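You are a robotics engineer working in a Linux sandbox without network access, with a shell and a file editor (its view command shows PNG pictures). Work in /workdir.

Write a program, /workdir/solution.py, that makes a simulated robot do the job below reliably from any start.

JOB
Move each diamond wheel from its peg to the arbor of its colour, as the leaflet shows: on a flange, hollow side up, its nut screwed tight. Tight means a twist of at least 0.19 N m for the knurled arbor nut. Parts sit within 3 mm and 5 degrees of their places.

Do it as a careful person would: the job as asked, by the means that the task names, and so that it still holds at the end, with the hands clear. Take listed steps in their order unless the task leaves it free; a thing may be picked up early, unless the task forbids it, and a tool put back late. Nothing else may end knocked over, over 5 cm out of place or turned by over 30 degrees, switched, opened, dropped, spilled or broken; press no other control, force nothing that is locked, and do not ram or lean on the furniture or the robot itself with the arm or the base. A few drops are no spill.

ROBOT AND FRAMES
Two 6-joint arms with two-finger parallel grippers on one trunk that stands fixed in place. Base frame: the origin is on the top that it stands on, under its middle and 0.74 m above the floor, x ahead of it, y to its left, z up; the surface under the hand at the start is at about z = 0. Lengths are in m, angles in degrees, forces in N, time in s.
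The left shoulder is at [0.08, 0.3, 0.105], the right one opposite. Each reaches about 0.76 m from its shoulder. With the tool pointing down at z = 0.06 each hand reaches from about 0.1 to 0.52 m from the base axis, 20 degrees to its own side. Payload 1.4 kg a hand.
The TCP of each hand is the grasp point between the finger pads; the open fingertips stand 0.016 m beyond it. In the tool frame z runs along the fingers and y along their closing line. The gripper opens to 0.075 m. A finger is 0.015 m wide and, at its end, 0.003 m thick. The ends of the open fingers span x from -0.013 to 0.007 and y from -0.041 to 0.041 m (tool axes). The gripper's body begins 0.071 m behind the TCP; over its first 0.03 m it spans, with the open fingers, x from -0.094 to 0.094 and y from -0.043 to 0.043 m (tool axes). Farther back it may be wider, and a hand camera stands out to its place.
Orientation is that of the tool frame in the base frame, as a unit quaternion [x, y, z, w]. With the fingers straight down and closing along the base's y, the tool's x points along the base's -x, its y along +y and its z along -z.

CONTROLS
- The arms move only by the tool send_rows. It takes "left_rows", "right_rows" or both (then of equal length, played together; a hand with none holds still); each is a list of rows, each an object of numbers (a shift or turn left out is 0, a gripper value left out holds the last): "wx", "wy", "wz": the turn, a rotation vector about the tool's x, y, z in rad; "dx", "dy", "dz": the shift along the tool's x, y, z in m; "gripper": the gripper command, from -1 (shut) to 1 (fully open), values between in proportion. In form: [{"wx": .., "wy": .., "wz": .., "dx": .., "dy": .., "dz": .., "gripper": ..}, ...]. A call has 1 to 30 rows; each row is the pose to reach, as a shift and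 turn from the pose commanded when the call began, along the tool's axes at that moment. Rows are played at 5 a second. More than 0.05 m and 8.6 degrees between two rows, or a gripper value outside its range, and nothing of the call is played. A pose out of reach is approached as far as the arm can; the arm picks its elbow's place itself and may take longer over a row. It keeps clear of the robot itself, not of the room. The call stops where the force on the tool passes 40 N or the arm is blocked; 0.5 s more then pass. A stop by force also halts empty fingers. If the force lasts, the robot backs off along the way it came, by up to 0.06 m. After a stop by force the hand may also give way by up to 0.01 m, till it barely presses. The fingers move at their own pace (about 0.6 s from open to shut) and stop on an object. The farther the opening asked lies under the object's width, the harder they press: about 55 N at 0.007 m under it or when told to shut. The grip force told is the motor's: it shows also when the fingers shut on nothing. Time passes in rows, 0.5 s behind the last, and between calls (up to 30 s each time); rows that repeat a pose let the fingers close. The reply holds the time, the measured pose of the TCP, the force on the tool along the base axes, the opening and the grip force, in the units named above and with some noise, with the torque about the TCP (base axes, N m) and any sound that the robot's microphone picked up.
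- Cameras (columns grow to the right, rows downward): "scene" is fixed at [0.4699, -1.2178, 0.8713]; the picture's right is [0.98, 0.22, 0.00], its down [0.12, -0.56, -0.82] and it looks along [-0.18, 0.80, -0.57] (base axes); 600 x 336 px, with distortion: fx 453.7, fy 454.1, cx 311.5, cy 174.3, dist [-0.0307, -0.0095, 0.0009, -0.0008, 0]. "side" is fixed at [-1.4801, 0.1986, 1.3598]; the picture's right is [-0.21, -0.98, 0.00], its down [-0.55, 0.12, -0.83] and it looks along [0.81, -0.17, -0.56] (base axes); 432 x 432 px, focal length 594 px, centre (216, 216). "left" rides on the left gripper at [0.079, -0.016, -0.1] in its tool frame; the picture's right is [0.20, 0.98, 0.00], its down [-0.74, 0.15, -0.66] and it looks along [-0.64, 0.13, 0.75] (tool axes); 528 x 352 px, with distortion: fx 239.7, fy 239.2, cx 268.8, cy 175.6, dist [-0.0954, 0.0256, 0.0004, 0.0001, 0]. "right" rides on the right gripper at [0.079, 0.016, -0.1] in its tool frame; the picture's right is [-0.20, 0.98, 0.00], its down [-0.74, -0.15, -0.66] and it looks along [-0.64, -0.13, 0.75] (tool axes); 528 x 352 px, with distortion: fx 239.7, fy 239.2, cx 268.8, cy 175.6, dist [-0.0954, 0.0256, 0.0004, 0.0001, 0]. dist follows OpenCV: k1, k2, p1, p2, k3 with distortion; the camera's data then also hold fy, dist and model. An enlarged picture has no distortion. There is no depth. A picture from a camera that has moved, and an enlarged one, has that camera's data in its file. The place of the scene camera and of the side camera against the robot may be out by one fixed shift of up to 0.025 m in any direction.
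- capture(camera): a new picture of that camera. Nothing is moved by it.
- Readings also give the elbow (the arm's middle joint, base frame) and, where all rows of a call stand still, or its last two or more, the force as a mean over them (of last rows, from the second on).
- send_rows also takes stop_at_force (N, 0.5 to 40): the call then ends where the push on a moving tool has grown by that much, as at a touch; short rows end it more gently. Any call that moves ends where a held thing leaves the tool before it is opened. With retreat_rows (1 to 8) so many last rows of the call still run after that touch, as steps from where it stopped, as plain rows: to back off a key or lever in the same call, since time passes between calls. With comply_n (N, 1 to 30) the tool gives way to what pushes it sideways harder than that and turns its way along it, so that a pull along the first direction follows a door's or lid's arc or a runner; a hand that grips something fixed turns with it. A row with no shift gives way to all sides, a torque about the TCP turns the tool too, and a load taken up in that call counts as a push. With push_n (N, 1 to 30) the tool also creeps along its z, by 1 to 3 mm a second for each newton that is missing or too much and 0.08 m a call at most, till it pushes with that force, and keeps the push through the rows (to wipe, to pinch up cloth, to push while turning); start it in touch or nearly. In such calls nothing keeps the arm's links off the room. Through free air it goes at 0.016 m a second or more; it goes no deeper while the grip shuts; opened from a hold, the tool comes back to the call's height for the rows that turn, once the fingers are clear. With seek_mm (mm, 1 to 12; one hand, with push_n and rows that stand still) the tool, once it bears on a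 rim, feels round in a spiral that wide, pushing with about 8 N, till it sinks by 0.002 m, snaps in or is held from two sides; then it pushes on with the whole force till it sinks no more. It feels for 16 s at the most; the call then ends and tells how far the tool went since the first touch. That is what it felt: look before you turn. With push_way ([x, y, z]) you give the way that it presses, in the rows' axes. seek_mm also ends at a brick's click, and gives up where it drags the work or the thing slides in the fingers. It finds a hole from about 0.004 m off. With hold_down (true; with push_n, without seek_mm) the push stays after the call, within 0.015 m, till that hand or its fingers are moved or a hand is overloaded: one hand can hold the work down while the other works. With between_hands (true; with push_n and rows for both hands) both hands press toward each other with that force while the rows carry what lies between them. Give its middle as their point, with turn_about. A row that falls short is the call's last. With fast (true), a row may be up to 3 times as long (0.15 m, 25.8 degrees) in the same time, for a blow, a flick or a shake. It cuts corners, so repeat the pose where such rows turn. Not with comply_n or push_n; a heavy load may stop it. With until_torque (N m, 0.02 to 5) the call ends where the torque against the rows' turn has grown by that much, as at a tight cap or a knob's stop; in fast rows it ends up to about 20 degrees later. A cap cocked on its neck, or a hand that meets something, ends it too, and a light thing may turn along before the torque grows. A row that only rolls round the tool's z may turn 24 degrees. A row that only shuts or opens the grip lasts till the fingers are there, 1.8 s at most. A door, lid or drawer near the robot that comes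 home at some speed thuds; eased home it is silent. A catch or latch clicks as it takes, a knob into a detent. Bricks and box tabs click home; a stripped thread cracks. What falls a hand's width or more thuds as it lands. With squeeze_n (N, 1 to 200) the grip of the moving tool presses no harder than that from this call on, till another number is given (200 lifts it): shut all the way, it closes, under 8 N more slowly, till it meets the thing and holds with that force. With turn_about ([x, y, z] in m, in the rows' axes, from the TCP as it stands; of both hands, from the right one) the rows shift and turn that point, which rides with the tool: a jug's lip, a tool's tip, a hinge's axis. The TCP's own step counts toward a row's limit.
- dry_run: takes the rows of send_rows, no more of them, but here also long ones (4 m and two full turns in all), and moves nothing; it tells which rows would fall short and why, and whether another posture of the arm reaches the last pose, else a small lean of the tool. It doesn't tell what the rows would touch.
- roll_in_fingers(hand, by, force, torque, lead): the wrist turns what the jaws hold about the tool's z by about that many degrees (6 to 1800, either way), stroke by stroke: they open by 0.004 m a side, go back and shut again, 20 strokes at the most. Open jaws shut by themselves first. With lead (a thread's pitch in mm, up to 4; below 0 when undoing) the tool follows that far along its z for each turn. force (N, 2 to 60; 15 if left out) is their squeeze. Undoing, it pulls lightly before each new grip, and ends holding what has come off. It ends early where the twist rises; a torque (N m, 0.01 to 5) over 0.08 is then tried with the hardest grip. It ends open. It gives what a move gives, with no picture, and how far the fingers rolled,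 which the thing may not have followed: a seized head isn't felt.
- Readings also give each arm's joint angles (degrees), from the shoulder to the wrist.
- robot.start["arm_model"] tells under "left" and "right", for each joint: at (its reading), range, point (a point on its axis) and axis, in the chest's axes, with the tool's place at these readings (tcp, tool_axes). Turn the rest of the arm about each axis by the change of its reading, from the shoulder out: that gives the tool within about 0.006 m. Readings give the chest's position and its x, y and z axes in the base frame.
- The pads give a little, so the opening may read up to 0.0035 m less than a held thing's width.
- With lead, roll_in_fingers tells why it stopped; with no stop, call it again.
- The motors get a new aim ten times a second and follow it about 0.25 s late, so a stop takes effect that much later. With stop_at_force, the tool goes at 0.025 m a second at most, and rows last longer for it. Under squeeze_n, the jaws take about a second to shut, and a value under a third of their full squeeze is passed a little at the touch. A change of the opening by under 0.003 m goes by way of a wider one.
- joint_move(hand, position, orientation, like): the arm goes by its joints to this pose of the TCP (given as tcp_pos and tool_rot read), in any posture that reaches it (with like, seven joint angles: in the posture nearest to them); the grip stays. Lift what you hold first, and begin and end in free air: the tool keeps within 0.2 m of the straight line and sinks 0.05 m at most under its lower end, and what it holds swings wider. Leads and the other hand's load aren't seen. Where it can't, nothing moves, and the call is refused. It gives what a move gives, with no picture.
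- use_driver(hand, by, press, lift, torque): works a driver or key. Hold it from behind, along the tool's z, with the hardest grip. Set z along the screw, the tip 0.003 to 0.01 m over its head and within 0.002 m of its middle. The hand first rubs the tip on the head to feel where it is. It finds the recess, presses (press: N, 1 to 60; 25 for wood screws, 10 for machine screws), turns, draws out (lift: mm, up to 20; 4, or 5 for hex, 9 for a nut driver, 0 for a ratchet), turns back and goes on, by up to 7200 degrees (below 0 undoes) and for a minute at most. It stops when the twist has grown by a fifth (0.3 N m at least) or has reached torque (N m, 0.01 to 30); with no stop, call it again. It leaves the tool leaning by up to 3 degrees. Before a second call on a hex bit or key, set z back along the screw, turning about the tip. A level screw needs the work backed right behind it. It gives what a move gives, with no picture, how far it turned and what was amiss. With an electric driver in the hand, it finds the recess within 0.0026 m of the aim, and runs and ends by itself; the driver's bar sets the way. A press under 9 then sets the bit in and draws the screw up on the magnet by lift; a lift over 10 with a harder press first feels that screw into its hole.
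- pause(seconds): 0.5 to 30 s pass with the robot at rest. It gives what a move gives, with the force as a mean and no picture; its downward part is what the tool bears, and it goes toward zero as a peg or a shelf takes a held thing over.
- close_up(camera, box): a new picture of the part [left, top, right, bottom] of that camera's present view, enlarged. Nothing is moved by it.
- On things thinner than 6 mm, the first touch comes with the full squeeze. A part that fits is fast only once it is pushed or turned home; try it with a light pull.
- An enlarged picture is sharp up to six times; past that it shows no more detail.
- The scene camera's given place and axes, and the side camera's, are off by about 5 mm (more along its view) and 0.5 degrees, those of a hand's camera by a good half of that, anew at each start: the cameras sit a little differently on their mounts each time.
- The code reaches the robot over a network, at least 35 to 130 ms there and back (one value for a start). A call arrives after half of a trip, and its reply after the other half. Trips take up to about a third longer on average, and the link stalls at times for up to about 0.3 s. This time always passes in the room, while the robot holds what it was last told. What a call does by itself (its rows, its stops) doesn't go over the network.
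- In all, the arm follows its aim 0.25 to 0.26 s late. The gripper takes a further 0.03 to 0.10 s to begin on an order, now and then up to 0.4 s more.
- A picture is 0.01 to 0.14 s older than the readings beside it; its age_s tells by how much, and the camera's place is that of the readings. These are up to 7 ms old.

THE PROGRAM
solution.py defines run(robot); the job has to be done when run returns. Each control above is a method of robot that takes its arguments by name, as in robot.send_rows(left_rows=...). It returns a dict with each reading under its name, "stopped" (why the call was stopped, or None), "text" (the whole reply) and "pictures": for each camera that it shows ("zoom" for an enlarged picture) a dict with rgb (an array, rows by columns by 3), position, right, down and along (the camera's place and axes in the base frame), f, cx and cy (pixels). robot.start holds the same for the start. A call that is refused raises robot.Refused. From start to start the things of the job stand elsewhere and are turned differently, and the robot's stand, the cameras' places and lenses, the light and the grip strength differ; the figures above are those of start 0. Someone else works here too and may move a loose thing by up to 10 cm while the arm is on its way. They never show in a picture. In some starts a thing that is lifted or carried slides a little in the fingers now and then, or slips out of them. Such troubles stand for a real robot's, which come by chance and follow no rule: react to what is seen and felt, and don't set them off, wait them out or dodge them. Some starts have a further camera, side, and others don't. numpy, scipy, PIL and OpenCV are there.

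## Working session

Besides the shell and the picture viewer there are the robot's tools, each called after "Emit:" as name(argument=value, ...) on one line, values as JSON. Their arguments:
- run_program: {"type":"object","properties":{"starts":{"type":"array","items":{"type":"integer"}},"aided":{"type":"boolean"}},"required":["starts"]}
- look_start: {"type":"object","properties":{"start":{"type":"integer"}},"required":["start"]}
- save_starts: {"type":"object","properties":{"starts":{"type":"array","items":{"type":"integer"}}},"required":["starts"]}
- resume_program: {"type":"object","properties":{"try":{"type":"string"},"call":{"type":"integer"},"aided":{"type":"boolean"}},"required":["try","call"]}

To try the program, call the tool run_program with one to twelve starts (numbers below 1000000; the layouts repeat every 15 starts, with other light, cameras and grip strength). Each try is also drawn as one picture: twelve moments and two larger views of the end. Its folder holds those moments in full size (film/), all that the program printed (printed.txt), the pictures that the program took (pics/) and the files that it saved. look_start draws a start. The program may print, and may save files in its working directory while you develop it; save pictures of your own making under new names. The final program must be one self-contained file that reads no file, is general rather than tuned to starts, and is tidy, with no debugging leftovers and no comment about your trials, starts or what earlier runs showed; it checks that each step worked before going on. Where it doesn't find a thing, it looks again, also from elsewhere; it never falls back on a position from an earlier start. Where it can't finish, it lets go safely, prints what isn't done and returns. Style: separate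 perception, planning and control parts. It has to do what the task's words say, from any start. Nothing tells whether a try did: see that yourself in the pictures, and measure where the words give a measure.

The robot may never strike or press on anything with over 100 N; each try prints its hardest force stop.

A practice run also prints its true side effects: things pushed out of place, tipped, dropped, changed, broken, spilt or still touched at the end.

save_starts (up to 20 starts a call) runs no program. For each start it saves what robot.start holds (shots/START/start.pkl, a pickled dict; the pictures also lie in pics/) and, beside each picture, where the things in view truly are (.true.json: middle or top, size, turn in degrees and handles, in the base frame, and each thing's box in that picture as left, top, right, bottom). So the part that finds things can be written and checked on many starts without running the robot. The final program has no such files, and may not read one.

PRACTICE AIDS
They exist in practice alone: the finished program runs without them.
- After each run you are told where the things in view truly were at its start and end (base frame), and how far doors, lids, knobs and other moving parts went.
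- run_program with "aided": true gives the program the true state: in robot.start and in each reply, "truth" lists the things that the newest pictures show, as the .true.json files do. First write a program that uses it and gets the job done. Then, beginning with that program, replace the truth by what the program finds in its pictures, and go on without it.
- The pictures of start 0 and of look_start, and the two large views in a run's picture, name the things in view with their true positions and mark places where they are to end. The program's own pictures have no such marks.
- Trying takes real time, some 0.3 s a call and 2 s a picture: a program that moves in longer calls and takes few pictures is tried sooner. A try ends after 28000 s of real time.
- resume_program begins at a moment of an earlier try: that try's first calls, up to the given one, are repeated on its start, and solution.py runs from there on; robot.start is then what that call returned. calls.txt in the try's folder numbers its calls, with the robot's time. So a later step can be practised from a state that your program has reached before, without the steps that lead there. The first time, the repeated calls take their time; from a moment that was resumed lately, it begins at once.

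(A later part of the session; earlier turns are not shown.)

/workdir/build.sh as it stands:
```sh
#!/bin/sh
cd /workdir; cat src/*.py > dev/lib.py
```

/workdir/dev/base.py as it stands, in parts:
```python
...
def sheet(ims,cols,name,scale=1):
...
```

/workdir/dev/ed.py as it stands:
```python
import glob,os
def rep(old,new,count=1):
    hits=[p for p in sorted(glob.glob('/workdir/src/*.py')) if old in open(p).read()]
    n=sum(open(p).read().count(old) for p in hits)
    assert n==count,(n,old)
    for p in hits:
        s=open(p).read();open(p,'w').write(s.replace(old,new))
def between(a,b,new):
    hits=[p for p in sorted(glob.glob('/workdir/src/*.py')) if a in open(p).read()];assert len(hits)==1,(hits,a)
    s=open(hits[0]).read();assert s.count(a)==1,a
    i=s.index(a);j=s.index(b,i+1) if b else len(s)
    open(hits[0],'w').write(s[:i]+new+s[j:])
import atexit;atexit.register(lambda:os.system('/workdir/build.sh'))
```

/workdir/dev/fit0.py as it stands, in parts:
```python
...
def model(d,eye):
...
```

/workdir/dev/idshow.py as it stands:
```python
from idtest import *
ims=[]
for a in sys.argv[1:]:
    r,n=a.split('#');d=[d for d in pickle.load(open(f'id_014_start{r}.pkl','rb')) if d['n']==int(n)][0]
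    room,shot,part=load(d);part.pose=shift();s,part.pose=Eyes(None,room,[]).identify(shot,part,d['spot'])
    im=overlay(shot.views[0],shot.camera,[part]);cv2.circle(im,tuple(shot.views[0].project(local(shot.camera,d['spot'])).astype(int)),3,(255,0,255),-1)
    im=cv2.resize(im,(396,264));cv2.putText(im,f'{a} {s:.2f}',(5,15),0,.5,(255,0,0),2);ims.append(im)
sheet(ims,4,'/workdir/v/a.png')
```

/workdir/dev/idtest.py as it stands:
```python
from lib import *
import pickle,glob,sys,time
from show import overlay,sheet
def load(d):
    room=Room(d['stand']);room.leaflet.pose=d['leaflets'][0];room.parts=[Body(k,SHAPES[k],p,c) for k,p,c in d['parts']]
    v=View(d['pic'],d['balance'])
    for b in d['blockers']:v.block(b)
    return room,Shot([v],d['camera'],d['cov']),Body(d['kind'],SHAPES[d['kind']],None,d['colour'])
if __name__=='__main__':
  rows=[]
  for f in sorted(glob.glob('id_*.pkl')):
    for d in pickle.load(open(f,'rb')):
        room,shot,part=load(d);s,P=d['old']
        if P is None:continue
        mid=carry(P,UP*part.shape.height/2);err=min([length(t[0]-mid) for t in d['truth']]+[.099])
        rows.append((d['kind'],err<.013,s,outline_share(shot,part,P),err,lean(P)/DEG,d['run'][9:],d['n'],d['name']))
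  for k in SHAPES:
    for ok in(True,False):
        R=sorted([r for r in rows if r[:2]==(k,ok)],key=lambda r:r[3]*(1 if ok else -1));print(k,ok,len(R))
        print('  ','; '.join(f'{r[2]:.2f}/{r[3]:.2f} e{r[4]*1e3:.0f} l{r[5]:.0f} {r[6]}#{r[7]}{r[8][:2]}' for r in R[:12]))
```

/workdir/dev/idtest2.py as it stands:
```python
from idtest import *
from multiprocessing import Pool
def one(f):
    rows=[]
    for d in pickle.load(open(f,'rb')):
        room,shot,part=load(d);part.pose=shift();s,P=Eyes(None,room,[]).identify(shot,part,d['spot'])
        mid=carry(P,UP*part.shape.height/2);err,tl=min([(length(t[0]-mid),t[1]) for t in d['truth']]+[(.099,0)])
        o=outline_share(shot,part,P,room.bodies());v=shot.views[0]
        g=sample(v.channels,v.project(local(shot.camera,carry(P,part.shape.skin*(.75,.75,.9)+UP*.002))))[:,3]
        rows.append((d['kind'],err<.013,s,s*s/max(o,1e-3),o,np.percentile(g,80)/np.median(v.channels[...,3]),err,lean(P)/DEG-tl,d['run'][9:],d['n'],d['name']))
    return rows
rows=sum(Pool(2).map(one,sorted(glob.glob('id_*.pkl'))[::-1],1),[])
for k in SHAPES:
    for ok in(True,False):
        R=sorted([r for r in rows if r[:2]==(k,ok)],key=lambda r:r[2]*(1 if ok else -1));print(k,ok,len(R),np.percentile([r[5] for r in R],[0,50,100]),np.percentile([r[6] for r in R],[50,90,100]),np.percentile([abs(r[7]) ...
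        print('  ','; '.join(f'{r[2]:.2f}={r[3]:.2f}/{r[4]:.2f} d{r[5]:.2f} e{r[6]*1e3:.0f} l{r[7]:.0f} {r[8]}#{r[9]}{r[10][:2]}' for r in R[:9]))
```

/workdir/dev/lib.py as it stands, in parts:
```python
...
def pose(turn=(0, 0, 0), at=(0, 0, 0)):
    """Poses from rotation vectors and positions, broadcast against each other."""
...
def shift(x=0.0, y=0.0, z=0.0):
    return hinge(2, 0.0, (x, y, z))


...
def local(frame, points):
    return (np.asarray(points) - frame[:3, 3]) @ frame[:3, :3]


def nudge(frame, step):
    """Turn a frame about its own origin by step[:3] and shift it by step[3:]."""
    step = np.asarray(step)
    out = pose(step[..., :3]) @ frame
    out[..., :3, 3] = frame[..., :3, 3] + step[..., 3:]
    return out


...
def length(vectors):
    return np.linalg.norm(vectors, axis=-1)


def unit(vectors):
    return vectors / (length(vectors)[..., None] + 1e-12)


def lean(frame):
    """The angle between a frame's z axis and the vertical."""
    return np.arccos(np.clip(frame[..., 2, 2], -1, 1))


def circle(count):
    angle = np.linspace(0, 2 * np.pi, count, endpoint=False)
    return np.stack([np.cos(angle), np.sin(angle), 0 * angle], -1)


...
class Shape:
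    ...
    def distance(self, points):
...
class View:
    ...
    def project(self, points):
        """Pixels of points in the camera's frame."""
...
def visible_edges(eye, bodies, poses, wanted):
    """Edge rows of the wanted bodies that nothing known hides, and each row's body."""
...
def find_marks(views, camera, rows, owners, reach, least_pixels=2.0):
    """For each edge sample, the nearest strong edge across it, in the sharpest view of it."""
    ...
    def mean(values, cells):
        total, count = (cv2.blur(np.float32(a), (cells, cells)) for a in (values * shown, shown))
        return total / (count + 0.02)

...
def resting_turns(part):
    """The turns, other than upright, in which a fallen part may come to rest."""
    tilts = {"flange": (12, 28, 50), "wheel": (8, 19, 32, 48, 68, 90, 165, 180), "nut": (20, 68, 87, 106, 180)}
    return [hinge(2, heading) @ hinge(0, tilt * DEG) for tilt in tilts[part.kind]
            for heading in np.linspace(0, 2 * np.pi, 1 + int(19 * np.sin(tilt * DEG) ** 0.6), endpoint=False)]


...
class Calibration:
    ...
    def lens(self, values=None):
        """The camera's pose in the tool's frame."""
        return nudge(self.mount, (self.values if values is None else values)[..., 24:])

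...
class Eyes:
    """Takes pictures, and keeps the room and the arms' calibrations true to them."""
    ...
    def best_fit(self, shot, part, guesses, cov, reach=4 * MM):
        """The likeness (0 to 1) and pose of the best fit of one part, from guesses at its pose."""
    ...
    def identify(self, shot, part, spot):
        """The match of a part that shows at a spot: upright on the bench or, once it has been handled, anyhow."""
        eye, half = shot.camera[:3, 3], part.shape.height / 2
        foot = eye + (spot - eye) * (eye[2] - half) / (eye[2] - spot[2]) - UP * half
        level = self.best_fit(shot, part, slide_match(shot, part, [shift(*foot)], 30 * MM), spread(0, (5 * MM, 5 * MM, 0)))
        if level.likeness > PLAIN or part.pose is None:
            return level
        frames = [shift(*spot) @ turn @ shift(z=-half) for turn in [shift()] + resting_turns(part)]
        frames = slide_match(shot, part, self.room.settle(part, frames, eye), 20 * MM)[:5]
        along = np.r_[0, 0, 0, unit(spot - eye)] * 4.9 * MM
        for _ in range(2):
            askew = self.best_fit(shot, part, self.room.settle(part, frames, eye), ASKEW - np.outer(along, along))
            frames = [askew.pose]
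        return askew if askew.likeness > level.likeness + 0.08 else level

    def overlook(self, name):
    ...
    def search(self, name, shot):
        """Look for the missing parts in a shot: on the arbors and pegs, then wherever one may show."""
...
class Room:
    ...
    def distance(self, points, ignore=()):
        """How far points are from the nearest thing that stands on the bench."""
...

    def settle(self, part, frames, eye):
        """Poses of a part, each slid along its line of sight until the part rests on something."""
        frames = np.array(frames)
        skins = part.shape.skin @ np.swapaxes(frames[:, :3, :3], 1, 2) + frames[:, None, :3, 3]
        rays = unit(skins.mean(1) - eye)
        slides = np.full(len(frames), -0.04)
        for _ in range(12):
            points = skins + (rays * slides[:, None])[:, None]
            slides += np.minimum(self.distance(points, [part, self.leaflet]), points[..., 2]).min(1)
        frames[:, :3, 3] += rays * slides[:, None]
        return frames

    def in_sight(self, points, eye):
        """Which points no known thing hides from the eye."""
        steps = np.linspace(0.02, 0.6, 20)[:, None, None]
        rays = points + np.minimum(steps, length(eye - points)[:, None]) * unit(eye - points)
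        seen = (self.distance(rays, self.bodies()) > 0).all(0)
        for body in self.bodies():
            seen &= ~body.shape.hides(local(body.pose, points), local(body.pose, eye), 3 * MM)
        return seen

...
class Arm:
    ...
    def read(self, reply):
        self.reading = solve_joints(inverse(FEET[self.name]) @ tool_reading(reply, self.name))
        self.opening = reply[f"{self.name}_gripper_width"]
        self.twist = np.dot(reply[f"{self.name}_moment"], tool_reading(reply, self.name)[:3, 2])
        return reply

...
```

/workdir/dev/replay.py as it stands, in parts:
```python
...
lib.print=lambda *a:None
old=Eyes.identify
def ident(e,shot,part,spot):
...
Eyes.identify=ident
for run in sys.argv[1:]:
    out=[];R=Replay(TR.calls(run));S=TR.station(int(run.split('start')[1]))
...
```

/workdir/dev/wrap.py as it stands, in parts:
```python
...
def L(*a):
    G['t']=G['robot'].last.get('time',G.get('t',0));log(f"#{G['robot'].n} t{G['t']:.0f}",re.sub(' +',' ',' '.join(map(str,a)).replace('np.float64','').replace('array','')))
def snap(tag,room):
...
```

```bash
cd /workdir/dev; python - <<'E'
from ed import *
between('''    def settle(self''','''    def in_sight(''','''    def settle(self, part, frames, eye):
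        """Poses of a part, each slid along its line of sight to the lowest place where it can rest."""
        frames = np.array(frames)
        skins = part.shape.skin @ np.swapaxes(frames[:, :3, :3], 1, 2) + frames[:, None, :3, 3]
        rays = eye - skins.mean(1)
        lifts = np.r_[0:14, 14:72:4][:, None] * MM
        slides = (lifts - skins[..., 2].min(1))[..., None] * rays / rays[:, 2:]
        overlap = np.maximum(-self.distance(skins + slides[:, :, None], [part, self.leaflet]), 0).max(-1)
        frames[:, :3, 3] += slides[np.argmin(overlap + 0.1 * lifts, 0), range(len(frames))]
        return frames

''')
rep('"flange": (12, 28, 50)','"flange": (12, 28)')
rep('''        return askew if askew.likeness > level.likeness + 0.08 else level
''','''        edge_on = part.kind == "flange" and unit(local(askew.pose, eye))[2] < 0.45
        return askew if askew.likeness > level.likeness + 0.08 and not edge_on else level
''')
E
python idshow.py 9#465 9#170 9#238 9#372  9#276 9#262 12#8 9#301;  python idtest2.py
```

```text
flange True 23 [0.9462 1.42   1.9074] [0.0014 0.0023 0.0029] [0. 0. 0.]
   0.64=0.52/0.79 d1.42 e2 l0 11#9sc; 0.64=0.58/0.71 d1.04 e2 l0 12#7sc; 0.66=0.62/0.71 d1.01 e1 l0 9#9sc; 0.72=0.66/0.79 d0.95 e2 l0 9#8sc; 0.75=0.66/0.86 d1.23 e3 l0 3#7sc; 0.76=0.63/0.92 d1.28 e2 l0 11#8sc; 0.76=0.68/0.85 d1.54 e1 l0 9#7sc; 0.77=0.68/0.87 d1.28 e3 l0 3#8sc; 0.79=0.74/0.84 d1.22 e1 l0 4#9sc
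flange False 23 [0.6051 0.883  1.624 ] [0.099 0.099 0.099] [ 0.      0.     33.0896]
   0.57=0.37/0.87 d0.80 e99 l0 12#23sc; 0.57=0.40/0.81 d0.81 e90 l33 12#34si; 0.57=0.37/0.88 d0.85 e99 l0 12#28sc; 0.56=0.41/0.76 d0.69 e99 l0 3#19sc; 0.49=0.38/0.63 d0.61 e99 l22 12#9sc; 0.49=0.35/0.69 d1.03 e99 l0 12#29sc; 0.46=0.32/0.66 d1.02 e99 l0 3#23sc; 0.45=0.28/0.72 d1.03 e99 l0 12#24sc; 0.40=0.34/0.47 d0.78 e99 l0 3#20sc
wheel True 35 [0.3849 0.4692 0.821 ] [0.0019 0.0046 0.0069] [0.2416 0.6447 6.    ]
   0.61=0.57/0.66 d0.56 e6 l-6 9#301le; 0.76=0.67/0.85 d0.44 e1 l0 9#274sc; 0.76=0.68/0.86 d0.43 e1 l0 9#381sc; 0.77=0.69/0.86 d0.38 e2 l-0 9#286si; 0.78=0.70/0.87 d0.40 e2 l-0 9#282si; 0.78=0.69/0.89 d0.47 e1 l-0 9#212sc; 0.78=0.73/0.84 d0.44 e4 l-0 9#276sc; 0.78=0.66/0.93 d0.55 e3 l-0 9#292le; 0.79=0.69/0.90 d0.46 e1 l-0 9#306sc
wheel False 10 [0.9147 1.0917 1.353 ] [0.099 0.099 0.099] [ 0.     46.3449 46.5344]
   0.46=0.42/0.51 d1.27 e97 l45 9#335si; 0.45=0.41/0.49 d1.30 e98 l47 9#340si; 0.44=0.39/0.49 d1.29 e98 l46 9#338si; 0.34=0.25/0.46 d1.03 e99 l0 9#256si; 0.33=0.24/0.45 d1.06 e99 l0 9#195si; 0.32=0.22/0.46 d0.99 e99 l0 9#363si; 0.31=0.22/0.44 d1.01 e99 l0 9#220si; 0.31=0.21/0.45 d1.13 e99 l0 9#283si; 0.31=0.20/0.48 d0.91 e99 l0 9#314si
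nut True 32 [0.2476 0.3557 0.6496] [0.001  0.0026 0.0049] [ 0.      0.     83.2253]
   0.49=0.42/0.58 d0.37 e1 l0 9#22sc; 0.49=0.43/0.57 d0.37 e1 l0 9#18sc; 0.50=0.43/0.58 d0.40 e1 l0 9#23sc; 0.61=0.50/0.74 d0.65 e1 l0 9#17sc; 0.62=0.50/0.77 d0.65 e1 l0 9#21sc; 0.63=0.52/0.76 d0.64 e1 l0 9#3sc; 0.66=0.52/0.85 d0.36 e3 l-1 9#465le; 0.74=0.56/0.98 d0.39 e2 l0 7#264ri; 0.76=0.60/0.97 d0.32 e1 l0 3#3sc
nut False 97 [0.2836 0.6674 2.4521] [0.099 0.099 0.099] [ 66.3618 107.2243 113.7177]
   0.62=0.60/0.64 d1.09 e99 l67 9#65le; 0.61=0.56/0.67 d0.81 e99 l61 7#13sc; 0.60=0.65/0.56 d1.36 e99 l104 9#50le; 0.60=0.61/0.59 d1.02 e99 l60 9#58le; 0.60=0.54/0.66 d0.80 e99 l61 7#6sc; 0.56=0.43/0.73 d1.01 e99 l109 2#6sc; 0.56=0.49/0.64 d1.13 e99 l0 9#60le; 0.55=0.59/0.52 d0.71 e99 l94 1#13sc; 0.55=0.42/0.73 d0.97 e99 l56 9#466le
```

View /workdir/v/a.png

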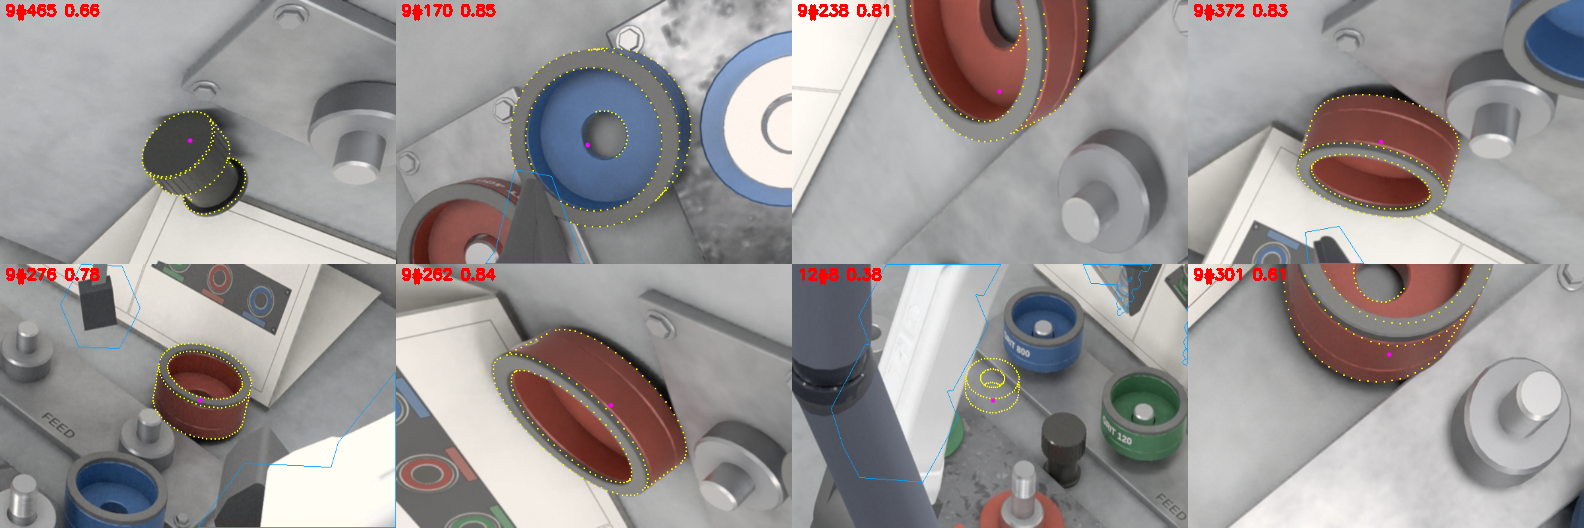

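```bash
cd /workdir/dev; cat > bias.py <<'E'
import re,glob,sys,numpy as np,collections
np.set_printoptions(precision=1,suppress=True,linewidth=200)
D=collections.defaultdict(list)
for d in sorted(sum([glob.glob(f'/workdir/runs/{a}*') for a in sys.argv[1:]],[])):
  for l in open(d+'/log.txt'):
    m=re.search(r'(LOAD|MEASURE) (?:\w+ )?(flange|wheel|nut) True ([\d.]+) \[(.*?)\].* true-seen \[(.*?)\]',l)
    if m:
        p,e=[np.array(m.group(i).split(),float) for i in(4,5)]
        if np.linalg.norm(e)<15:D[m.group(2),m.group(1),'arbor' if abs(p[1])<15 and abs(p[0])<150 else 'away'].append(np.r_[e,float(m.group(3))*100])
for k in sorted(D):a=np.array(D[k]);print(k,len(a),'mean',a.mean(0),'sd',a.std(0),'max',abs(a[:,:3]).max(0),'min',a[:,3].min())
E
python bias.py 012 014; cd ..; grep -n "did not go over" runs/014_start3/log.txt | cut -c1-80; W=170 ./lg 014_start3 194 226
```

```text
('flange', 'LOAD', 'arbor') 48 mean [ 0.1 -0.2 -0.1 72.8] sd [0.4 0.5 0.5 5.5] max [0.9 1.6 1.2] min 65.0
('flange', 'LOAD', 'away') 3 mean [ 0.9 -0.7 -0.7 83.7] sd [ 0.8  1.7  0.4 10.1] max [1.7 3.  1. ] min 76.0
('flange', 'MEASURE', 'arbor') 24 mean [-0.  -0.2 -0.1 81.8] sd [0.3 0.4 0.1 5.9] max [0.6 0.9 0.2] min 64.0
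('flange', 'MEASURE', 'away') 29 mean [ 0.7  0.  -0.4 74. ] sd [1.  0.9 0.9 7.6] max [3.4 2.  2.9] min 53.0
('nut', 'LOAD', 'arbor') 36 mean [-0.3 -0.4  0.8 79.2] sd [0.9 1.6 1.  9.4] max [3.5 4.8 2.2] min 55.00000000000001
('nut', 'LOAD', 'away') 3 mean [ 5.5  2.9 -1.8 80. ] sd [3.3 1.9 0.3 5.7] max [8.1 4.9 2.1] min 75.0
('nut', 'MEASURE', 'arbor') 43 mean [ 0.3  0.3 -1.4 70.7] sd [0.5 0.7 1.8 5.9] max [1.5 1.8 4.6] min 52.0
('nut', 'MEASURE', 'away') 34 mean [ 0.1  0.  -0.8 71.3] sd [1.1 1.2 0.5 6.5] max [3.5 2.9 2.1] min 60.0
('wheel', 'LOAD', 'arbor') 40 mean [ 0.2  0.  -0.1 78.5] sd [0.3 0.4 0.5 3.4] max [0.8 1.  1. ] min 72.0
('wheel', 'MEASURE', 'arbor') 20 mean [ 0.1  0.1 -0.1 74.6] sd [0.4 0.3 0.1 5.5] max [0.8 0.6 0.3] min 63.0
('wheel', 'MEASURE', 'away') 23 mean [ 0.  -0.2 -0.2 82.8] sd [0.4 0.5 0.4 7. ] max [1.2 1.3 1.3] min 66.0
452:  811 #354 t627 PRINT Setback: the nut did not go over the stud.
#194 t272  look r True [-0.2 0.26 0. ] [0. 0.3 0.7] 0.3s
#194 t272 MEASURE blue wheel True 0.7 [129.8 -0.4 42.1] moved [-0.2 -0.4 0.1] lean 0.06 seat blue arbor true-seen [ 0.3 -0.3 -0.1] tilt 0 yaw -93.0
#194 t272 STEP wheel
#194 t272 PLAN green wheel [ 0. 145. 24.] -> green arbor ('right', (0.51), (0.0), (24.0), ([24., 37., 66., 80., 2., 36.]), ([-130., 0., 42.])) 0.7s
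#194 t272 == take
#194 t272  route 3 [24. 37. 66. 80. 2. 36.] 0.1s
#195 t276  mv r [ 27.6 14.4 -15.1 0.1 -0.1 12.2] err [-0.1 -0.6 -0.1 0.2 -0.7 -0.3] [-1.4 -0.2 5. ] F [-0.9, -0.4, -0.6] tw -0.02 w 24.1
#197 t276  look r True [-0.07 0.28 -0.09] [0.4 0.6 0.8] 0.3s
#197 t276 MEASURE green wheel True 0.66 [ -0.1 145.7 24.3] moved [-0.1 0.7 0.3] lean 0.03 seat peg true-seen [ 0.1 -0.7 -0.3] tilt 0 yaw -45.0
#197 t276  trim True [-0.9 -0.3 4.7]
#198 t280  mv r [ 0.2 1.1 6. -6.5 0.8 0.3] err [-0. -0.3 0.1 -0.1 -0.5 0. ] [-1.1 0.9 2. ] F [1.2, 1.4, -0.4] tw -0.05 w 24.1
#199 t282  mv r [0. 0.6 0. 0. 0.5 0. ] err [ 0. -0.1 -0. 0.1 -0. -0. ] [-0.5 -0.1 0.6] F [-2.6, -1.5, -1.1] tw -0.04 w 24.1
#199 t282  trim True [-0.6 -0.3 0.6]
#200 t284  jaws 0.0 8.0
#201 t286  mv r [ 0. -0.3 -6.8 7.1 -0. 0. ] err [-0.1 0.5 -0.3 0.2 -0. 0. ] [ 0.6 -0.3 -2.1] F [3.4, 1.7, -1.2] tw -0.02 w 8.0
#201 t286 == put
#201 t286  route 3 [ 43. 7. 102. 74. 2. 3.] 0.4s
#202 t290  mv r [ 19.1 -30.6 37.3 -6.6 0.3 -33.6] err [ 0.1 0.9 0.1 -0.1 0.5 0. ] [ 0.8 -0. -4.2] F [1.6, 0.6, -1.7] tw -0.02 w 8.0
#204 t290  look r True [ 0.03 -0.28 -0.02] [-0.1 0.4 -0.4] 0.2s
#204 t290 LOAD green wheel True 0.72 [-127.2 0.4 74.1] slip [-0.89 1.04 0.01] [-1. -0.8 -0.1] lean 1.72 true-seen [-0.1 -0. 0.9] tilt 2 yaw 2.0
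#204 t290 == thread_on
#205 t292  mv r [ 0.5 -1.8 2.1 -2. 0. 0.5] err [-0.1 -0.4 -0.3 0.2 0.1 0. ] [0.6 0.9 2.9] F [-0.2, 0.5, -0.3] tw -0.0 w 8.0
#207 t292  look r True [-0.11 -0.08 -0.04] [ 0.1 -0.1 0.3] 0.2s
#207 t292 LOAD green wheel True 0.74 [-129.5 0.4 76.4] slip [-0.03 0.07 0. ] [ 0.1 -0.1 0. ] lean 0.38 true-seen [ 0.1 -0.3 0.6] tilt 0 yaw 2.0
#208 t295  mv r [ 0. 1.3 0. -0.1 0. 0. ] err [-0.1 0.3 -0.1 -0.2 0. 0.1] [ 0.4 1.1 -1.1] F [0.9, 0.8, -2.5] tw 0.01 w 8.0
#209 t297  mv r [ 0. 0. 0. 0.3 -0.2 0. ] err [ 0. 0. -0. -0.2 0.2 0. ] [ 0.4 0.8 -0.1] F [0.8, 0.5, -2.2] tw -0.0 w 8.0
#210 t299  mv r [0. 0. 0. 0.2 0. 0. ] err [-0.1 -0.1 0.1 -0.1 0.1 0.1] [ 0.4 -0. -0. ] F [0.0, 0.9, -1.6] tw 0.02 w 8.0
#211 t301  mv r [ 0. 0. 0. 0. -0.3 0. ] err [ 0. 0. -0. 0. 0.3 0. ] [ 0.8 0.1 -0. ] F [0.6, 0.3, -1.4] tw 0.05 w 8.0
#212 t303  mv r [ 0. 0. 0. 0. -0.3 0. ] err [ 0. -0. 0. 0. 0.3 0. ] [ 0.6 -0. -0. ] F [0.7, 0.8, -1.9] tw -0.01 w 8.0
#213 t305  mv r [ 0. 0. 0. 0. -0.2 0. ] err [-0.2 0. -0. 0. -0.3 -0.2] [-0. 0.1 -0.1] F [0.2, -0.2, -2.0] tw -0.01 w 8.0
#213 t305  trim True [-0.2 0.3 -0.8]
#214 t308  mv r [0. 2.4 0. 0. 0. 0. ] err [ 0.1 0.1 -0.1 0.2 0.1 0.1] [-0. -0.4 0.2] F [0.8, 1.5, -1.5] tw -0.0 w 8.0
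#214 t308 == lower
#215 t310  mv r [ 0.3 -2.6 6.6 -7.5 0.5 0.2] err [ 0. -0.4 0.2 0.1 0.1 -0. ] [ 0.3 -1. 0.9] F [-0.5, 0.6, -0.8] tw 0.01 w 8.0
#216 t311  jaws 18.0 18.2
#217 t314  mv r [ 0. -1.2 -7.4 8.6 0. 0. ] err [ 0. -0.6 -0.1 0.2 -0.1 -0.1] [-0.2 -0.5 2.7] F [-1.6, -1.1, -1.6] tw -0.01 w 18.2
#219 t314  look r True [-0.09 -0.06 0.09] [ 0. 0. -0.1] 0.3s
#219 t314 MEASURE green wheel True 0.63 [-130. -0.9 42. ] moved [ 0. -0.9 0. ] lean 0.11 seat green arbor true-seen [-0.1 0.2 -0. ] tilt 0 yaw 2.0
#219 t314 STEP wheel
#219 t314 PLAN red wheel [130. 145. 24.] -> red arbor ('right', (0.75), (10.0), (24.0), ([11., 49., 44., 79., 2., 1.]), ([ 0., 0., 42.])) 0.6s
#219 t314 == take
#219 t314  route 2 [11. 49. 44. 79. 2. 1.] 0.1s
#220 t319  mv r [-32.4 43.8 -58.8 5.5 -0.5 -2.5] err [-0.1 -1. 0.6 0. -0.2 -0.1] [-0.9 -1.8 4.7] F [-9.4, -1.3, -3.8] tw 0.02 w 24.1
#222 t319  look r True [-0.17 0.06 0.03] [-0.2 -1. -0. ] 0.2s
#222 t319 MEASURE red wheel True 0.86 [129.8 144.7 23.9] moved [-0.2 -0.3 -0.1] lean 0.11 seat peg true-seen [0.3 0.3 0.1] tilt 0 yaw -45.0
#223 t321  mv r [ 0. 0. 0. -0.7 0. 0. ] err [ 0. -0.1 0.1 0.6 0.1 0. ] [-1.6 -2.4 0.3] F [-3.0, 0.0, -2.0] tw -0.01 w 24.1
#224 t323  mv r [ 0. 0. 0. -0.7 0. 0. ] err [-0.1 0. -0. 0. -0.2 -0.1] [ 0.2 -0.1 0. ] F [-0.6, -0.7, -1.4] tw -0.01 w 24.1
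#224 t323  trim True [ 1.1 -0.4 5. ]
#225 t326  mv r [ 0.2 -0.3 8.5 -7.3 0.2 0.1] err [-0. -0.1 -0.8 0.3 -0.1 -0.1] [1.1 1.3 4.2] F [-1.7, -1.5, -0.9] tw 0.01 w 24.1
#226 t328  mv r [0. 0.8 0. 0. 0. 0. ] err [-0.1 -0.1 -0. 0. 0. 0.1] [ 0.6 -0.2 1.3] F [-9.2, -0.9, -3.1] tw -0.0 w 24.1
```

```bash
cd /workdir; grep -h "LOAD nut" runs/01[24]*/log.txt -H | sed 's/runs.//; s/.log.txt//' | awk '{$2="";$4="";print}' | sed 's/LOAD nut True//; s/true-seen/T/' | cut -c1-150; cd dev; python - <<'E'
from base import *
import glob
fs=sorted(glob.glob('../runs/014_start3/o/03[0-9]*_load.jpg'))
print(fs)
sheet([cv2.imread(f)[:,528:,::-1] for f in fs[1:7]],3,'/workdir/v/a.png')
E
```

```text
012_start0:  #300   0.86 [128.5 -0.1 77.9] slip [-0.02 -1.01 -0. ] [-1.7 -0.3 1.1] lean 1.1 T [-0.3 -1. 0.1] tilt 0 yaw 19.0
012_start0:  #303   0.87 [129.4 0.5 72. ] slip [ 0.07 -0. 0. ] [-0.1 -0. 0. ] lean 0.04 T [-0.7 -1.2 1. ] tilt 1 yaw 19.0
012_start0:  #446   0.85 [ 2.9 3.1 73. ] slip [ 0.49 -1.59 0.02] [-0.6 -0.6 1.2] lean 1.41 T [-0.4 -1.2 1. ] tilt 0 yaw -9.0
012_start0:  #449   0.83 [ 2.6 2.4 67.1] slip [ 0.08 -0.02 0. ] [-0.1 -0. 0.1] lean 0.38 T [-0.3 -1. 0.9] tilt 1 yaw -9.0
012_start0:  #632   0.56 [-129.7 -4. 84. ] slip [-1.15 -1.31 0.4 ] [-1.3 -0.1 0.3] lean 1.86 T [ 0.4 -1.9 0. ] tilt 0 yaw 177.0
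012_start0:  #635   0.55 [-130.4 -9.6 71. ] slip [ 0.19 4.3 -0. ] [ 5.7 1.1 -5.2] lean 5.41 T [ 0.1 3.4 -1.9] tilt 3 yaw 177.0
012_start0:  #645   0.64 [-131. 7.7 76.3] slip [-0.09 -4.07 0.05] [-5.4 -1.1 5. ] lean 4.87 T [-0.3 -1.6 -0.3] tilt 4 yaw 177.0
014_start11:  #228   0.81 [134.1 2.7 75.2] slip [ 0.41 -1.2 0.01] [-1.8 -0.6 1.2] lean 1.41 T [-0.7 -0.2 0.8] tilt 0 yaw 147.0
014_start11:  #231   0.83 [131.2 2.1 70.9] slip [ 0.07 -0.01 0. ] [-0. -0. 0.] lean 0.24 T [-0.3 -0.6 1.1] tilt 1 yaw 147.0
014_start11:  #241   0.85 [130.1 0.6 68.2] slip [ 0.02 -0.08 0. ] [-0. 0. -0.] lean 0.38 T [-0.7 -0.7 0.8] tilt 1 yaw 147.0
014_start11:  #256   0.87 [130. 0.8 73.2] slip [-0.01 -0.05 -0. ] [-0. 0. -0.] lean 0.17 T [-0.5 -0.8 0.8] tilt 1 yaw 147.0
014_start11:  #326   0.84 [-132.5 2. 77.3] slip [ 0.3 -1.32 0.01] [-2.2 -0.4 1.4] lean 1.69 T [ 0.8 -0.6 0.8] tilt 0 yaw 116.0
014_start11:  #329   0.87 [-130.3 1.5 68. ] slip [ 0.05 -0.01 0. ] [-0. -0. 0.] lean 0.47 T [ 0.3 -0.9 1. ] tilt 2 yaw 116.0
014_start12:  #226   0.86 [133.7 2.6 75.2] slip [-0.22 -0.92 -0. ] [-1.6 0.4 1.4] lean 1.05 T [-0.6 -1.2 1.8] tilt 0 yaw 44.0
014_start12:  #229   0.85 [129.7 1.7 72.2] slip [ 0.05 -0.07 0. ] [-0. -0. -0.1] lean 0.22 T [-0.7 -0.6 1.8] tilt 1 yaw 44.0
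014_start12:  #297   0.71 [-136.9 2.4 78.4] slip [0.39 1.02 0.07] [-1.3 -0.4 0.4] lean 0.3 T [-1.1 0.7 -0.4] tilt 1 yaw -178.0
014_start12:  #300   0.74 [-133. 1.5 72. ] slip [-0.96 -1.64 -0.18] [-2.1 0.9 0.9] lean 1.99 T [0.2 0.5 1. ] tilt 1 yaw -178.0
014_start3:  #254   0.82 [132.2 1.8 76.6] slip [ 0.04 -1.35 0. ] [-2.5 -0.3 1.7] lean 1.59 T [-0.8 0.8 1.4] tilt 1 yaw 47.0
014_start3:  #257   0.83 [130.5 -2.6 72.7] slip [-0.01 -0.01 -0. ] [-0.1 -0. 0. ] lean 0.87 T [-1. 0.9 1.3] tilt 1 yaw 47.0
014_start3:  #330   0.83 [ 1.6 1.3 73.4] slip [ 0.38 -1.12 0. ] [-2. -0.6 2. ] lean 0.79 T [-0.7 -1.1 1.6] tilt 1 yaw -50.0
014_start3:  #333   0.82 [ 1.2 1.3 70.9] slip [ 0.11 -0.01 0. ] [-0. -0.1 0. ] lean 0.15 T [-1.1 -2. 2.1] tilt 1 yaw -49.0
014_start3:  #342   0.84 [ 0.2 -0.1 71.7] slip [ 0.06 -0.1 0. ] [-0. -0. -0.1] lean 0.21 T [-0.9 -1.3 1.3] tilt 1 yaw -49.0
014_start3:  #350   0.83 [ 0.2 -0. 72.4] slip [ 0.02 -0.09 0. ] [-0. -0. -0.] lean 0.09 T [-0.9 -1.3 1.6] tilt 1 yaw -49.0
014_start3:  #357   0.88 [ 156. -140.6 34.4] slip [-0.54 2.02 0.01] [ 3.2 0.8 -2.3] lean 2.07 T [ 0.9 0.4 -1.4] tilt 1 yaw -95.0
014_start3:  #403   0.61 [ -4.4 -11.9 80.3] slip [-0.51 2. 0.31] [ 4.8 0.7 -5.5] lean 2.79 T [ 2.3 4.8 -2.2] tilt 1 yaw -171.0
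014_start3:  #406   0.56 [-2.4 -4.7 68.2] slip [-0.02 0.04 0.01] [ 0.1 0.1 -0.2] lean 1.74 T [ 3.5 4.8 -2.2] tilt 0 yaw -171.0
014_start3:  #515   0.78 [-127.3 -1.6 75.7] slip [ 0.25 -1.37 0.01] [-2.3 -0.6 1.6] lean 0.61 T [ 0.2 -1.7 1.3] tilt 1 yaw -21.0
014_start3:  #518   0.73 [-130.6 3.5 71.4] slip [0.1 0.04 0. ] [-0. -0.1 0.1] lean 0.61 T [ 0.4 -1.1 1.6] tilt 1 yaw -21.0
014_start4:  #185   0.75 [ 164.2 -146.7 31.1] slip [-0.23 1.06 0.2 ] [ 4.4 0.9 -5.5] lean 2.46 T [ 8.1 3.5 -2.1] tilt 2 yaw -111.0
014_start4:  #202   0.86 [132.9 1.4 70.8] slip [ 0.44 -1.09 0.01] [-1.6 -0.4 1.8] lean 0.75 T [-0.4 -1.2 1.2] tilt 0 yaw -81.0
014_start4:  #205   0.86 [130.7 -0. 71.6] slip [0.03 0. 0. ] [-0.1 -0. 0.1] lean 0.33 T [-1.2 -1.3 0.4] tilt 1 yaw -81.0
014_start7:  #188   0.81 [131.9 -0.4 73.3] slip [ 0.26 -1.24 0.01] [-1.5 -0.4 1.3] lean 1.12 T [-1.4 -0.4 1.7] tilt 0 yaw 33.0
014_start7:  #191   0.79 [131.2 0.3 72.6] slip [ 0.07 -0.01 0. ] [-0.1 -0.1 0.1] lean 0.41 T [-1.6 -0.3 1.4] tilt 1 yaw 33.0
014_start7:  #445   0.77 [ 140.8 -154.2 18.8] slip [ 0.15 -0.19 -0.18] [ 4.4 0.7 -4.9] lean 3.36 T [ 7.5 4.9 -1.8] tilt 3 yaw -57.0
014_start7:  #463   0.79 [-0.2 1.6 72.7] slip [ 0.6 -1.14 0.01] [-1.8 -0.7 1.9] lean 1.19 T [-0.3 -1.1 1.3] tilt 0 yaw -4.0
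014_start7:  #466   0.76 [ 1.2 7.1 72.2] slip [-0.03 -0.06 -0. ] [-0.4 0. 0.5] lean 1.21 T [-0.3 -1. 1.8] tilt 0 yaw -4.0
014_start9:  #481   0.85 [132.2 4.7 77.9] slip [-0.06 -1.33 -0. ] [-2.3 0.5 1.1] lean 1.75 T [-0.9 -1.1 1.1] tilt 1 yaw 137.0
014_start9:  #484   0.9 [130.3 -0. 71.4] slip [0.06 0.01 0. ] [-0.1 0. 0.1] lean 0.14 T [-0.3 -1. 0.6] tilt 1 yaw 137.0
014_start9:  #491   0.85 [132. 1.8 75.5] slip [-0.05 -0.13 -0. ] [-0. -0. -0.1] lean 1.39 T [-0.7 -0.4 0.5] tilt 0 yaw 138.0
['../runs/014_start3/o/0330_load.jpg', '../runs/014_start3/o/0333_load.jpg', '../runs/014_start3/o/0342_load.jpg', '../runs/014_start3/o/0350_load.jpg', '../runs/014_start3/o/0357_load.jpg']
```

View /workdir/v/a.png

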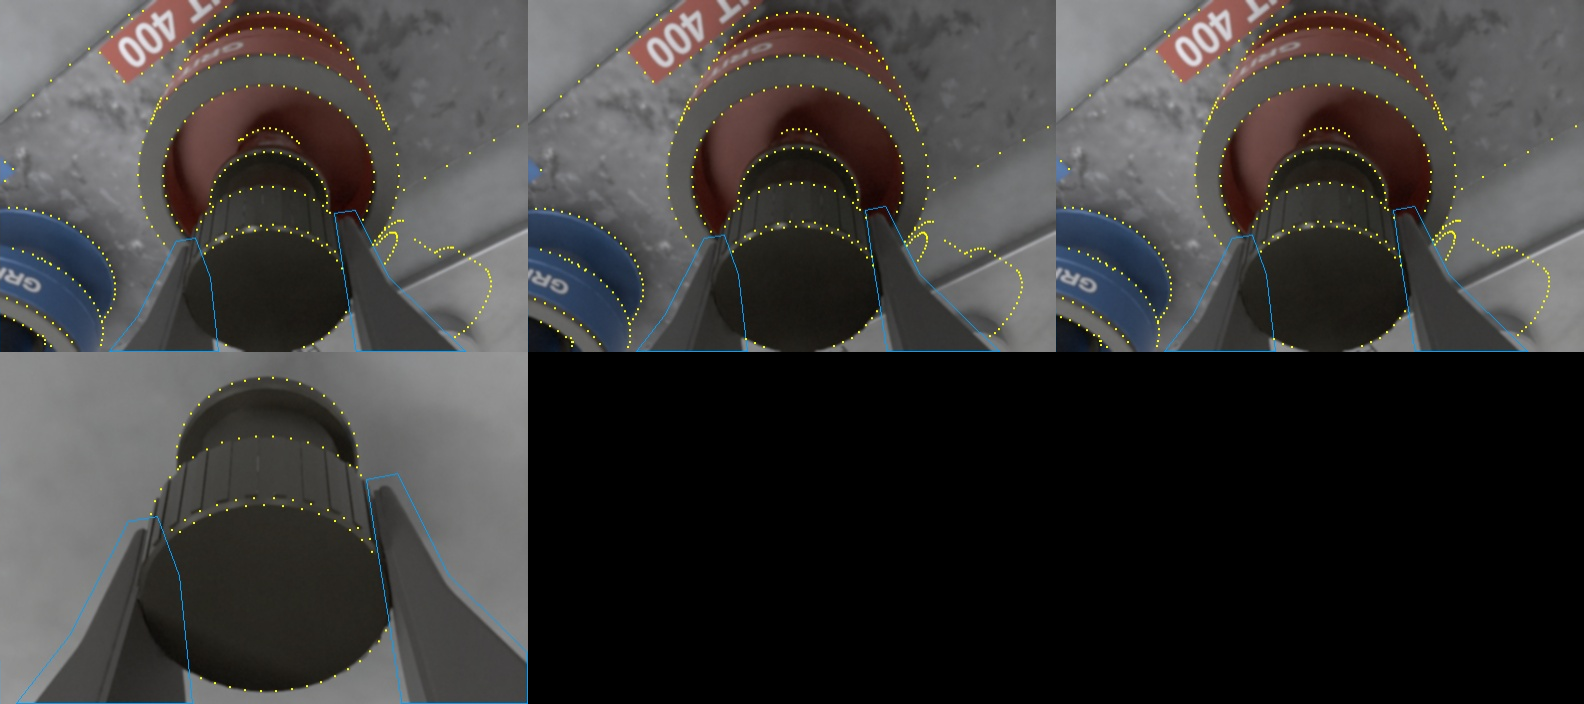

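```bash
cd /workdir/dev; python - <<'E'
s=open('replay.py').read()
i=s.index('old=Eyes.identify');j=s.index('for run in sys.argv')
s=s[:i]+'''old=Eyes.best_fit
def bf(e,shot,part,guesses,cov,*a):
    r=old(e,shot,part,guesses,cov,*a);rep=R.C[R.n][2];who=sys._getframe(1).f_code.co_name
    if who.startswith('measure'):
      tr=[(local(S,t['centre']),t['tilt']) for t in rep['truth']+R.C[R.n-1][2].get('truth',[]) if part.kind in t['name'] and 'leaflet' not in t['name']]
      arm=sys._getframe(1).f_locals['arm']
      out.append(dict(run=run,n=R.n,name=R.C[R.n][1]['camera'],pic=rep['pictures']['zoom'],balance=shot.views[0].balance,blockers=shot.views[0].blockers,camera=shot.camera,cov=shot.cov,kind=part.kind,colour=part.colour,
      parts=[(p.kind,p.pose,p.colour) for p in e.room.parts if p is not part and lean(p.pose)<.5],stand=e.room.stand,leaflets=e.room.leaflets,truth=tr,old=r,guesses=guesses,pcov=cov,held=part.held,lens=arm.model.lens(),opening=arm.opening))
    return r
Eyes.best_fit=bf
'''+s[j:].replace('id_','ms_')
open('replay2.py','w').write(s)
E
(timeout 560 python replay2.py 014_start1 014_start2 014_start4 014_start11  014_start12 & timeout 560 python replay2.py 014_start9 014_start7 ; wait)
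cat > mstest.py <<'E'
from idtest import *
def samples(kind):
    for f in sorted(glob.glob('ms_*.pkl')):
        for d in pickle.load(open(f,'rb')):
            if d['kind']==kind and d['truth'] and d['old'][0]>.4:
                room,shot,part=load(d);part.pose=d['old'][1];part.held=d['held']
                t=min(d['truth'],key=lambda t:length(t[0]-part.middle))[0]
                if length(t-part.middle)<.012:yield d,room,shot,part,t
E
python - <<'E'
from mstest import *
ims=[]
L=list(samples('nut'));print(len(L))
for d,room,shot,part,t in [l for l in L if l[3].held][::4][:5]+[l for l in L if not l[3].held][::6][:5]:
    v=shot.views[0];c=v.project(local(shot.camera,part.middle));r=v.focal[0]*.034/length(part.middle-shot.camera[:3,3]);k=170/r
    M=np.array([[k,0,170-k*c[0]],[0,k,170-k*c[1]]]);im=cv2.warpAffine(v.rgb,M,(340,340),flags=cv2.INTER_CUBIC);im=(255*np.clip(im/130,0,1)**.7).astype(np.uint8)
    rows,_=visible_edges(shot.camera[:3,3],[part],[part.pose],[0])
    for u in v.project(local(shot.camera,rows[:,:3]))*k+M[:,2]:cv2.circle(im,tuple(u.round().astype(int)),1,(255,255,0),-1)
    ims.append(im)
sheet(ims,5,'/workdir/v/a.png')
E
```

```text
014_start9 548 549 36
014_start7 478 479 50
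014_start1 284 285 10
014_start2 270 271 8
014_start4 257 258 32
014_start11 384 385 29
014_start12 363 364 38
63
```

View /workdir/v/a.png

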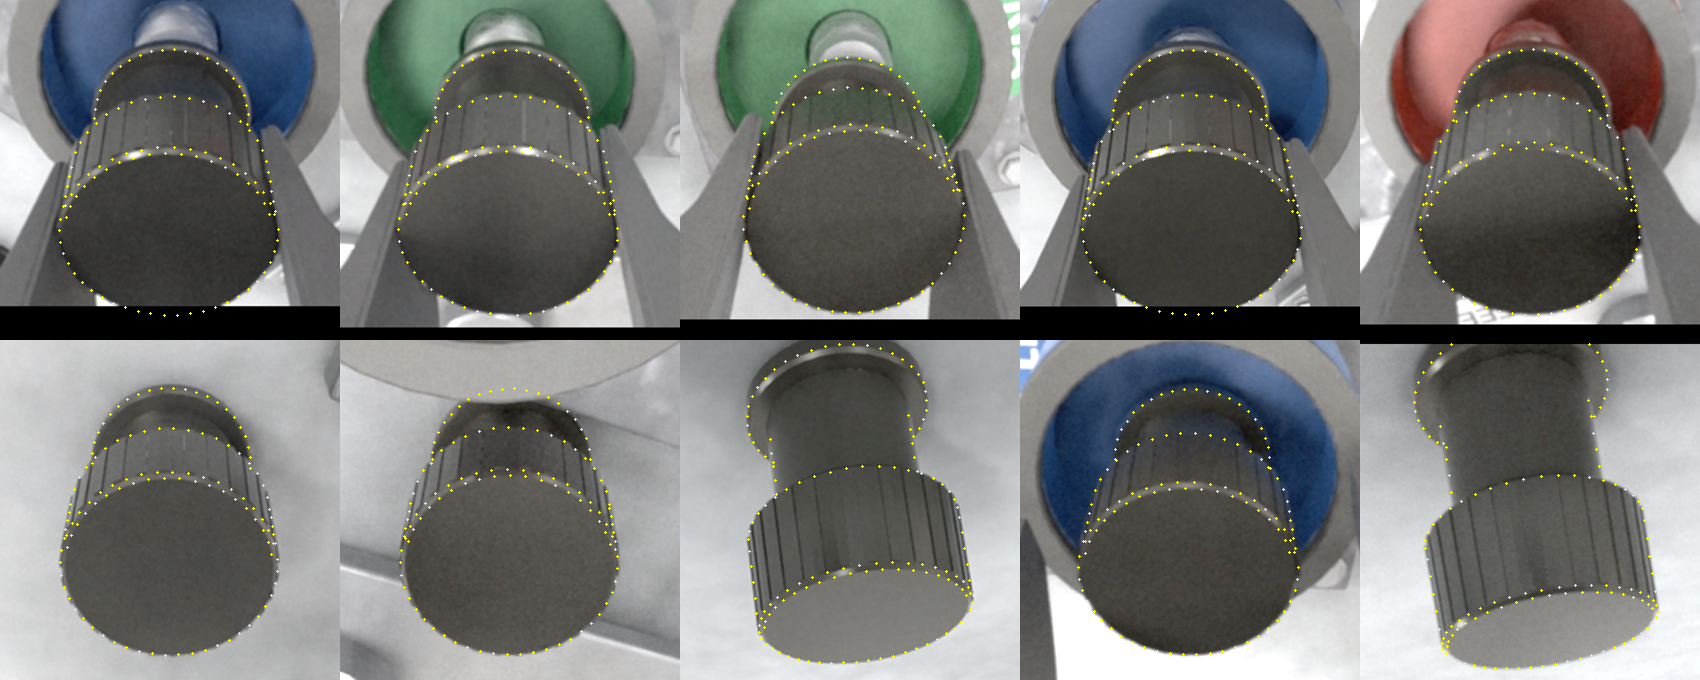

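```bash
cd /workdir/dev; cat > ringfit.py <<'E'
from mstest import *
np.set_printoptions(precision=2,suppress=True)
L=[l for l in samples('nut') if l[3].held and abs(l[3].at[1])<.02]
def evaluate():
    E=[]
    for d,room,shot,part,t in L:
        s,part.pose=Eyes(None,room,[]).best_fit(shot,part,d['guesses'],d['pcov'],5*MM)
        tool=shot.camera@inverse(d['lens']);E.append(np.r_[(t-part.middle)@tool[:3,:3]*1e3,gap(d['guesses'][0],part.pose)[:3]@tool[:3,:3]/DEG,s])
    E=np.array(E);print(len(E),E.mean(0),E.std(0),E[:,-1].min());return E.mean(0)
m=evaluate()
rings,walls=list(NUT.rings),list(NUT.walls)
for it in range(2):
  res=[]
  for k,item in enumerate(rings+walls[:1]):
    A=[];b=[]
    for d,room,shot,part,t in L:
        tool=shot.camera@inverse(d['lens']);R=tool[:3,:3]
        P=nudge(part.pose@shift(z=.022),np.r_[R@(0,-m[4]*DEG,0),R@m[:3]*MM])@shift(z=-.022)
        NUT.rings,NUT.walls=([item],[]) if k<len(rings) else ([],[item])
        mk=find_marks(shot.views,shot.camera,*visible_edges(shot.camera[:3,3],[part],[P],[0]),MM);ok=mk.strength>.5
        out=unit(local(P,mk.point)*(1,1,0));n=mk.normal@P[:3,:3]
        A+=list(np.c_[(n*out).sum(1),n[:,2]][ok]);b+=list(mk.offset[ok]*1e3)
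    A=np.array(A);b=np.array(b);x=np.zeros(2)
    for _ in range(5):w=1/(1+((b-A@x)/.25)**2);x=np.linalg.solve(A.T*w@A+np.eye(2)*len(b)*.01,A.T@(w*b))
    print(item,len(b),x,np.median(abs(b-A@x)).round(2));res.append(x)
  rings=[(round(r[0]+x[0],2),round(r[1]+x[1],2))+r[2:] for r,x in zip(rings,res)];walls[0]=(round(walls[0][0]+res[-1][0],2),)+walls[0][1:]
  NUT.rings,NUT.walls=rings,walls;m=evaluate()
E
python ringfit.py | sed 's/np.float64//g'
```

```text
19 [ 0.89 -0.06 -1.01  0.1  -0.41 -0.    0.74] [0.72 0.27 0.54 0.27 0.68 0.03 0.05] 0.6706668161749574
(19.2, 43.3, -1, 3, 0) 193 [ 0.02 -0.21] 0.1
(18.2, 44, 1, 3, -1) 249 [0.08 0.17] 0.06
(18.9, 43.3, 1, 3, 1) 229 [0.05 0.2 ] 0.06
(19.1, 27, 1, 3, 0) 264 [ 0.08 -0.37] 0.17
(16.8, 3, 0, 3, -1) 419 [-0.31  0.32] 0.15
(19.1, 27, 42, 3, -1) 1 [ 0.64 -0.  ] 0.01
19 [ 0.17 -0.13 -0.21 -0.   -0.01 -0.01  0.67] [0.59 0.31 0.45 0.28 0.67 0.04 0.07] 0.5484602412938225
((19.22), (43.09), -1, 3, 0) 200 [ 0.   -0.05] 0.1
((18.28), (44.17), 1, 3, -1) 248 [0.03 0.08] 0.06
((18.95), (43.5), 1, 3, 1) 228 [0.04 0.1 ] 0.07
((19.18), (26.63), 1, 3, 0) 278 [-0.02 -0.07] 0.14
((16.49), (3.32), 0, 3, -1) 405 [-0.02  0.17] 0.11Traceback (most recent call last):
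  File "/workdir/dev/ringfit.py", line 24, in <module>
    for _ in range(5):w=1/(1+((b-A@x)/.25)**2);x=np.linalg.solve(A.T*w@A+np.eye(2)*len(b)*.01,A.T@(w*b))
                                 ~^~
ValueError: matmul: Input operand 1 has a mismatch in its core dimension 0, with gufunc signature (n?,k),(k,m?)->(n?,m?) (size 2 is different from 0)
```

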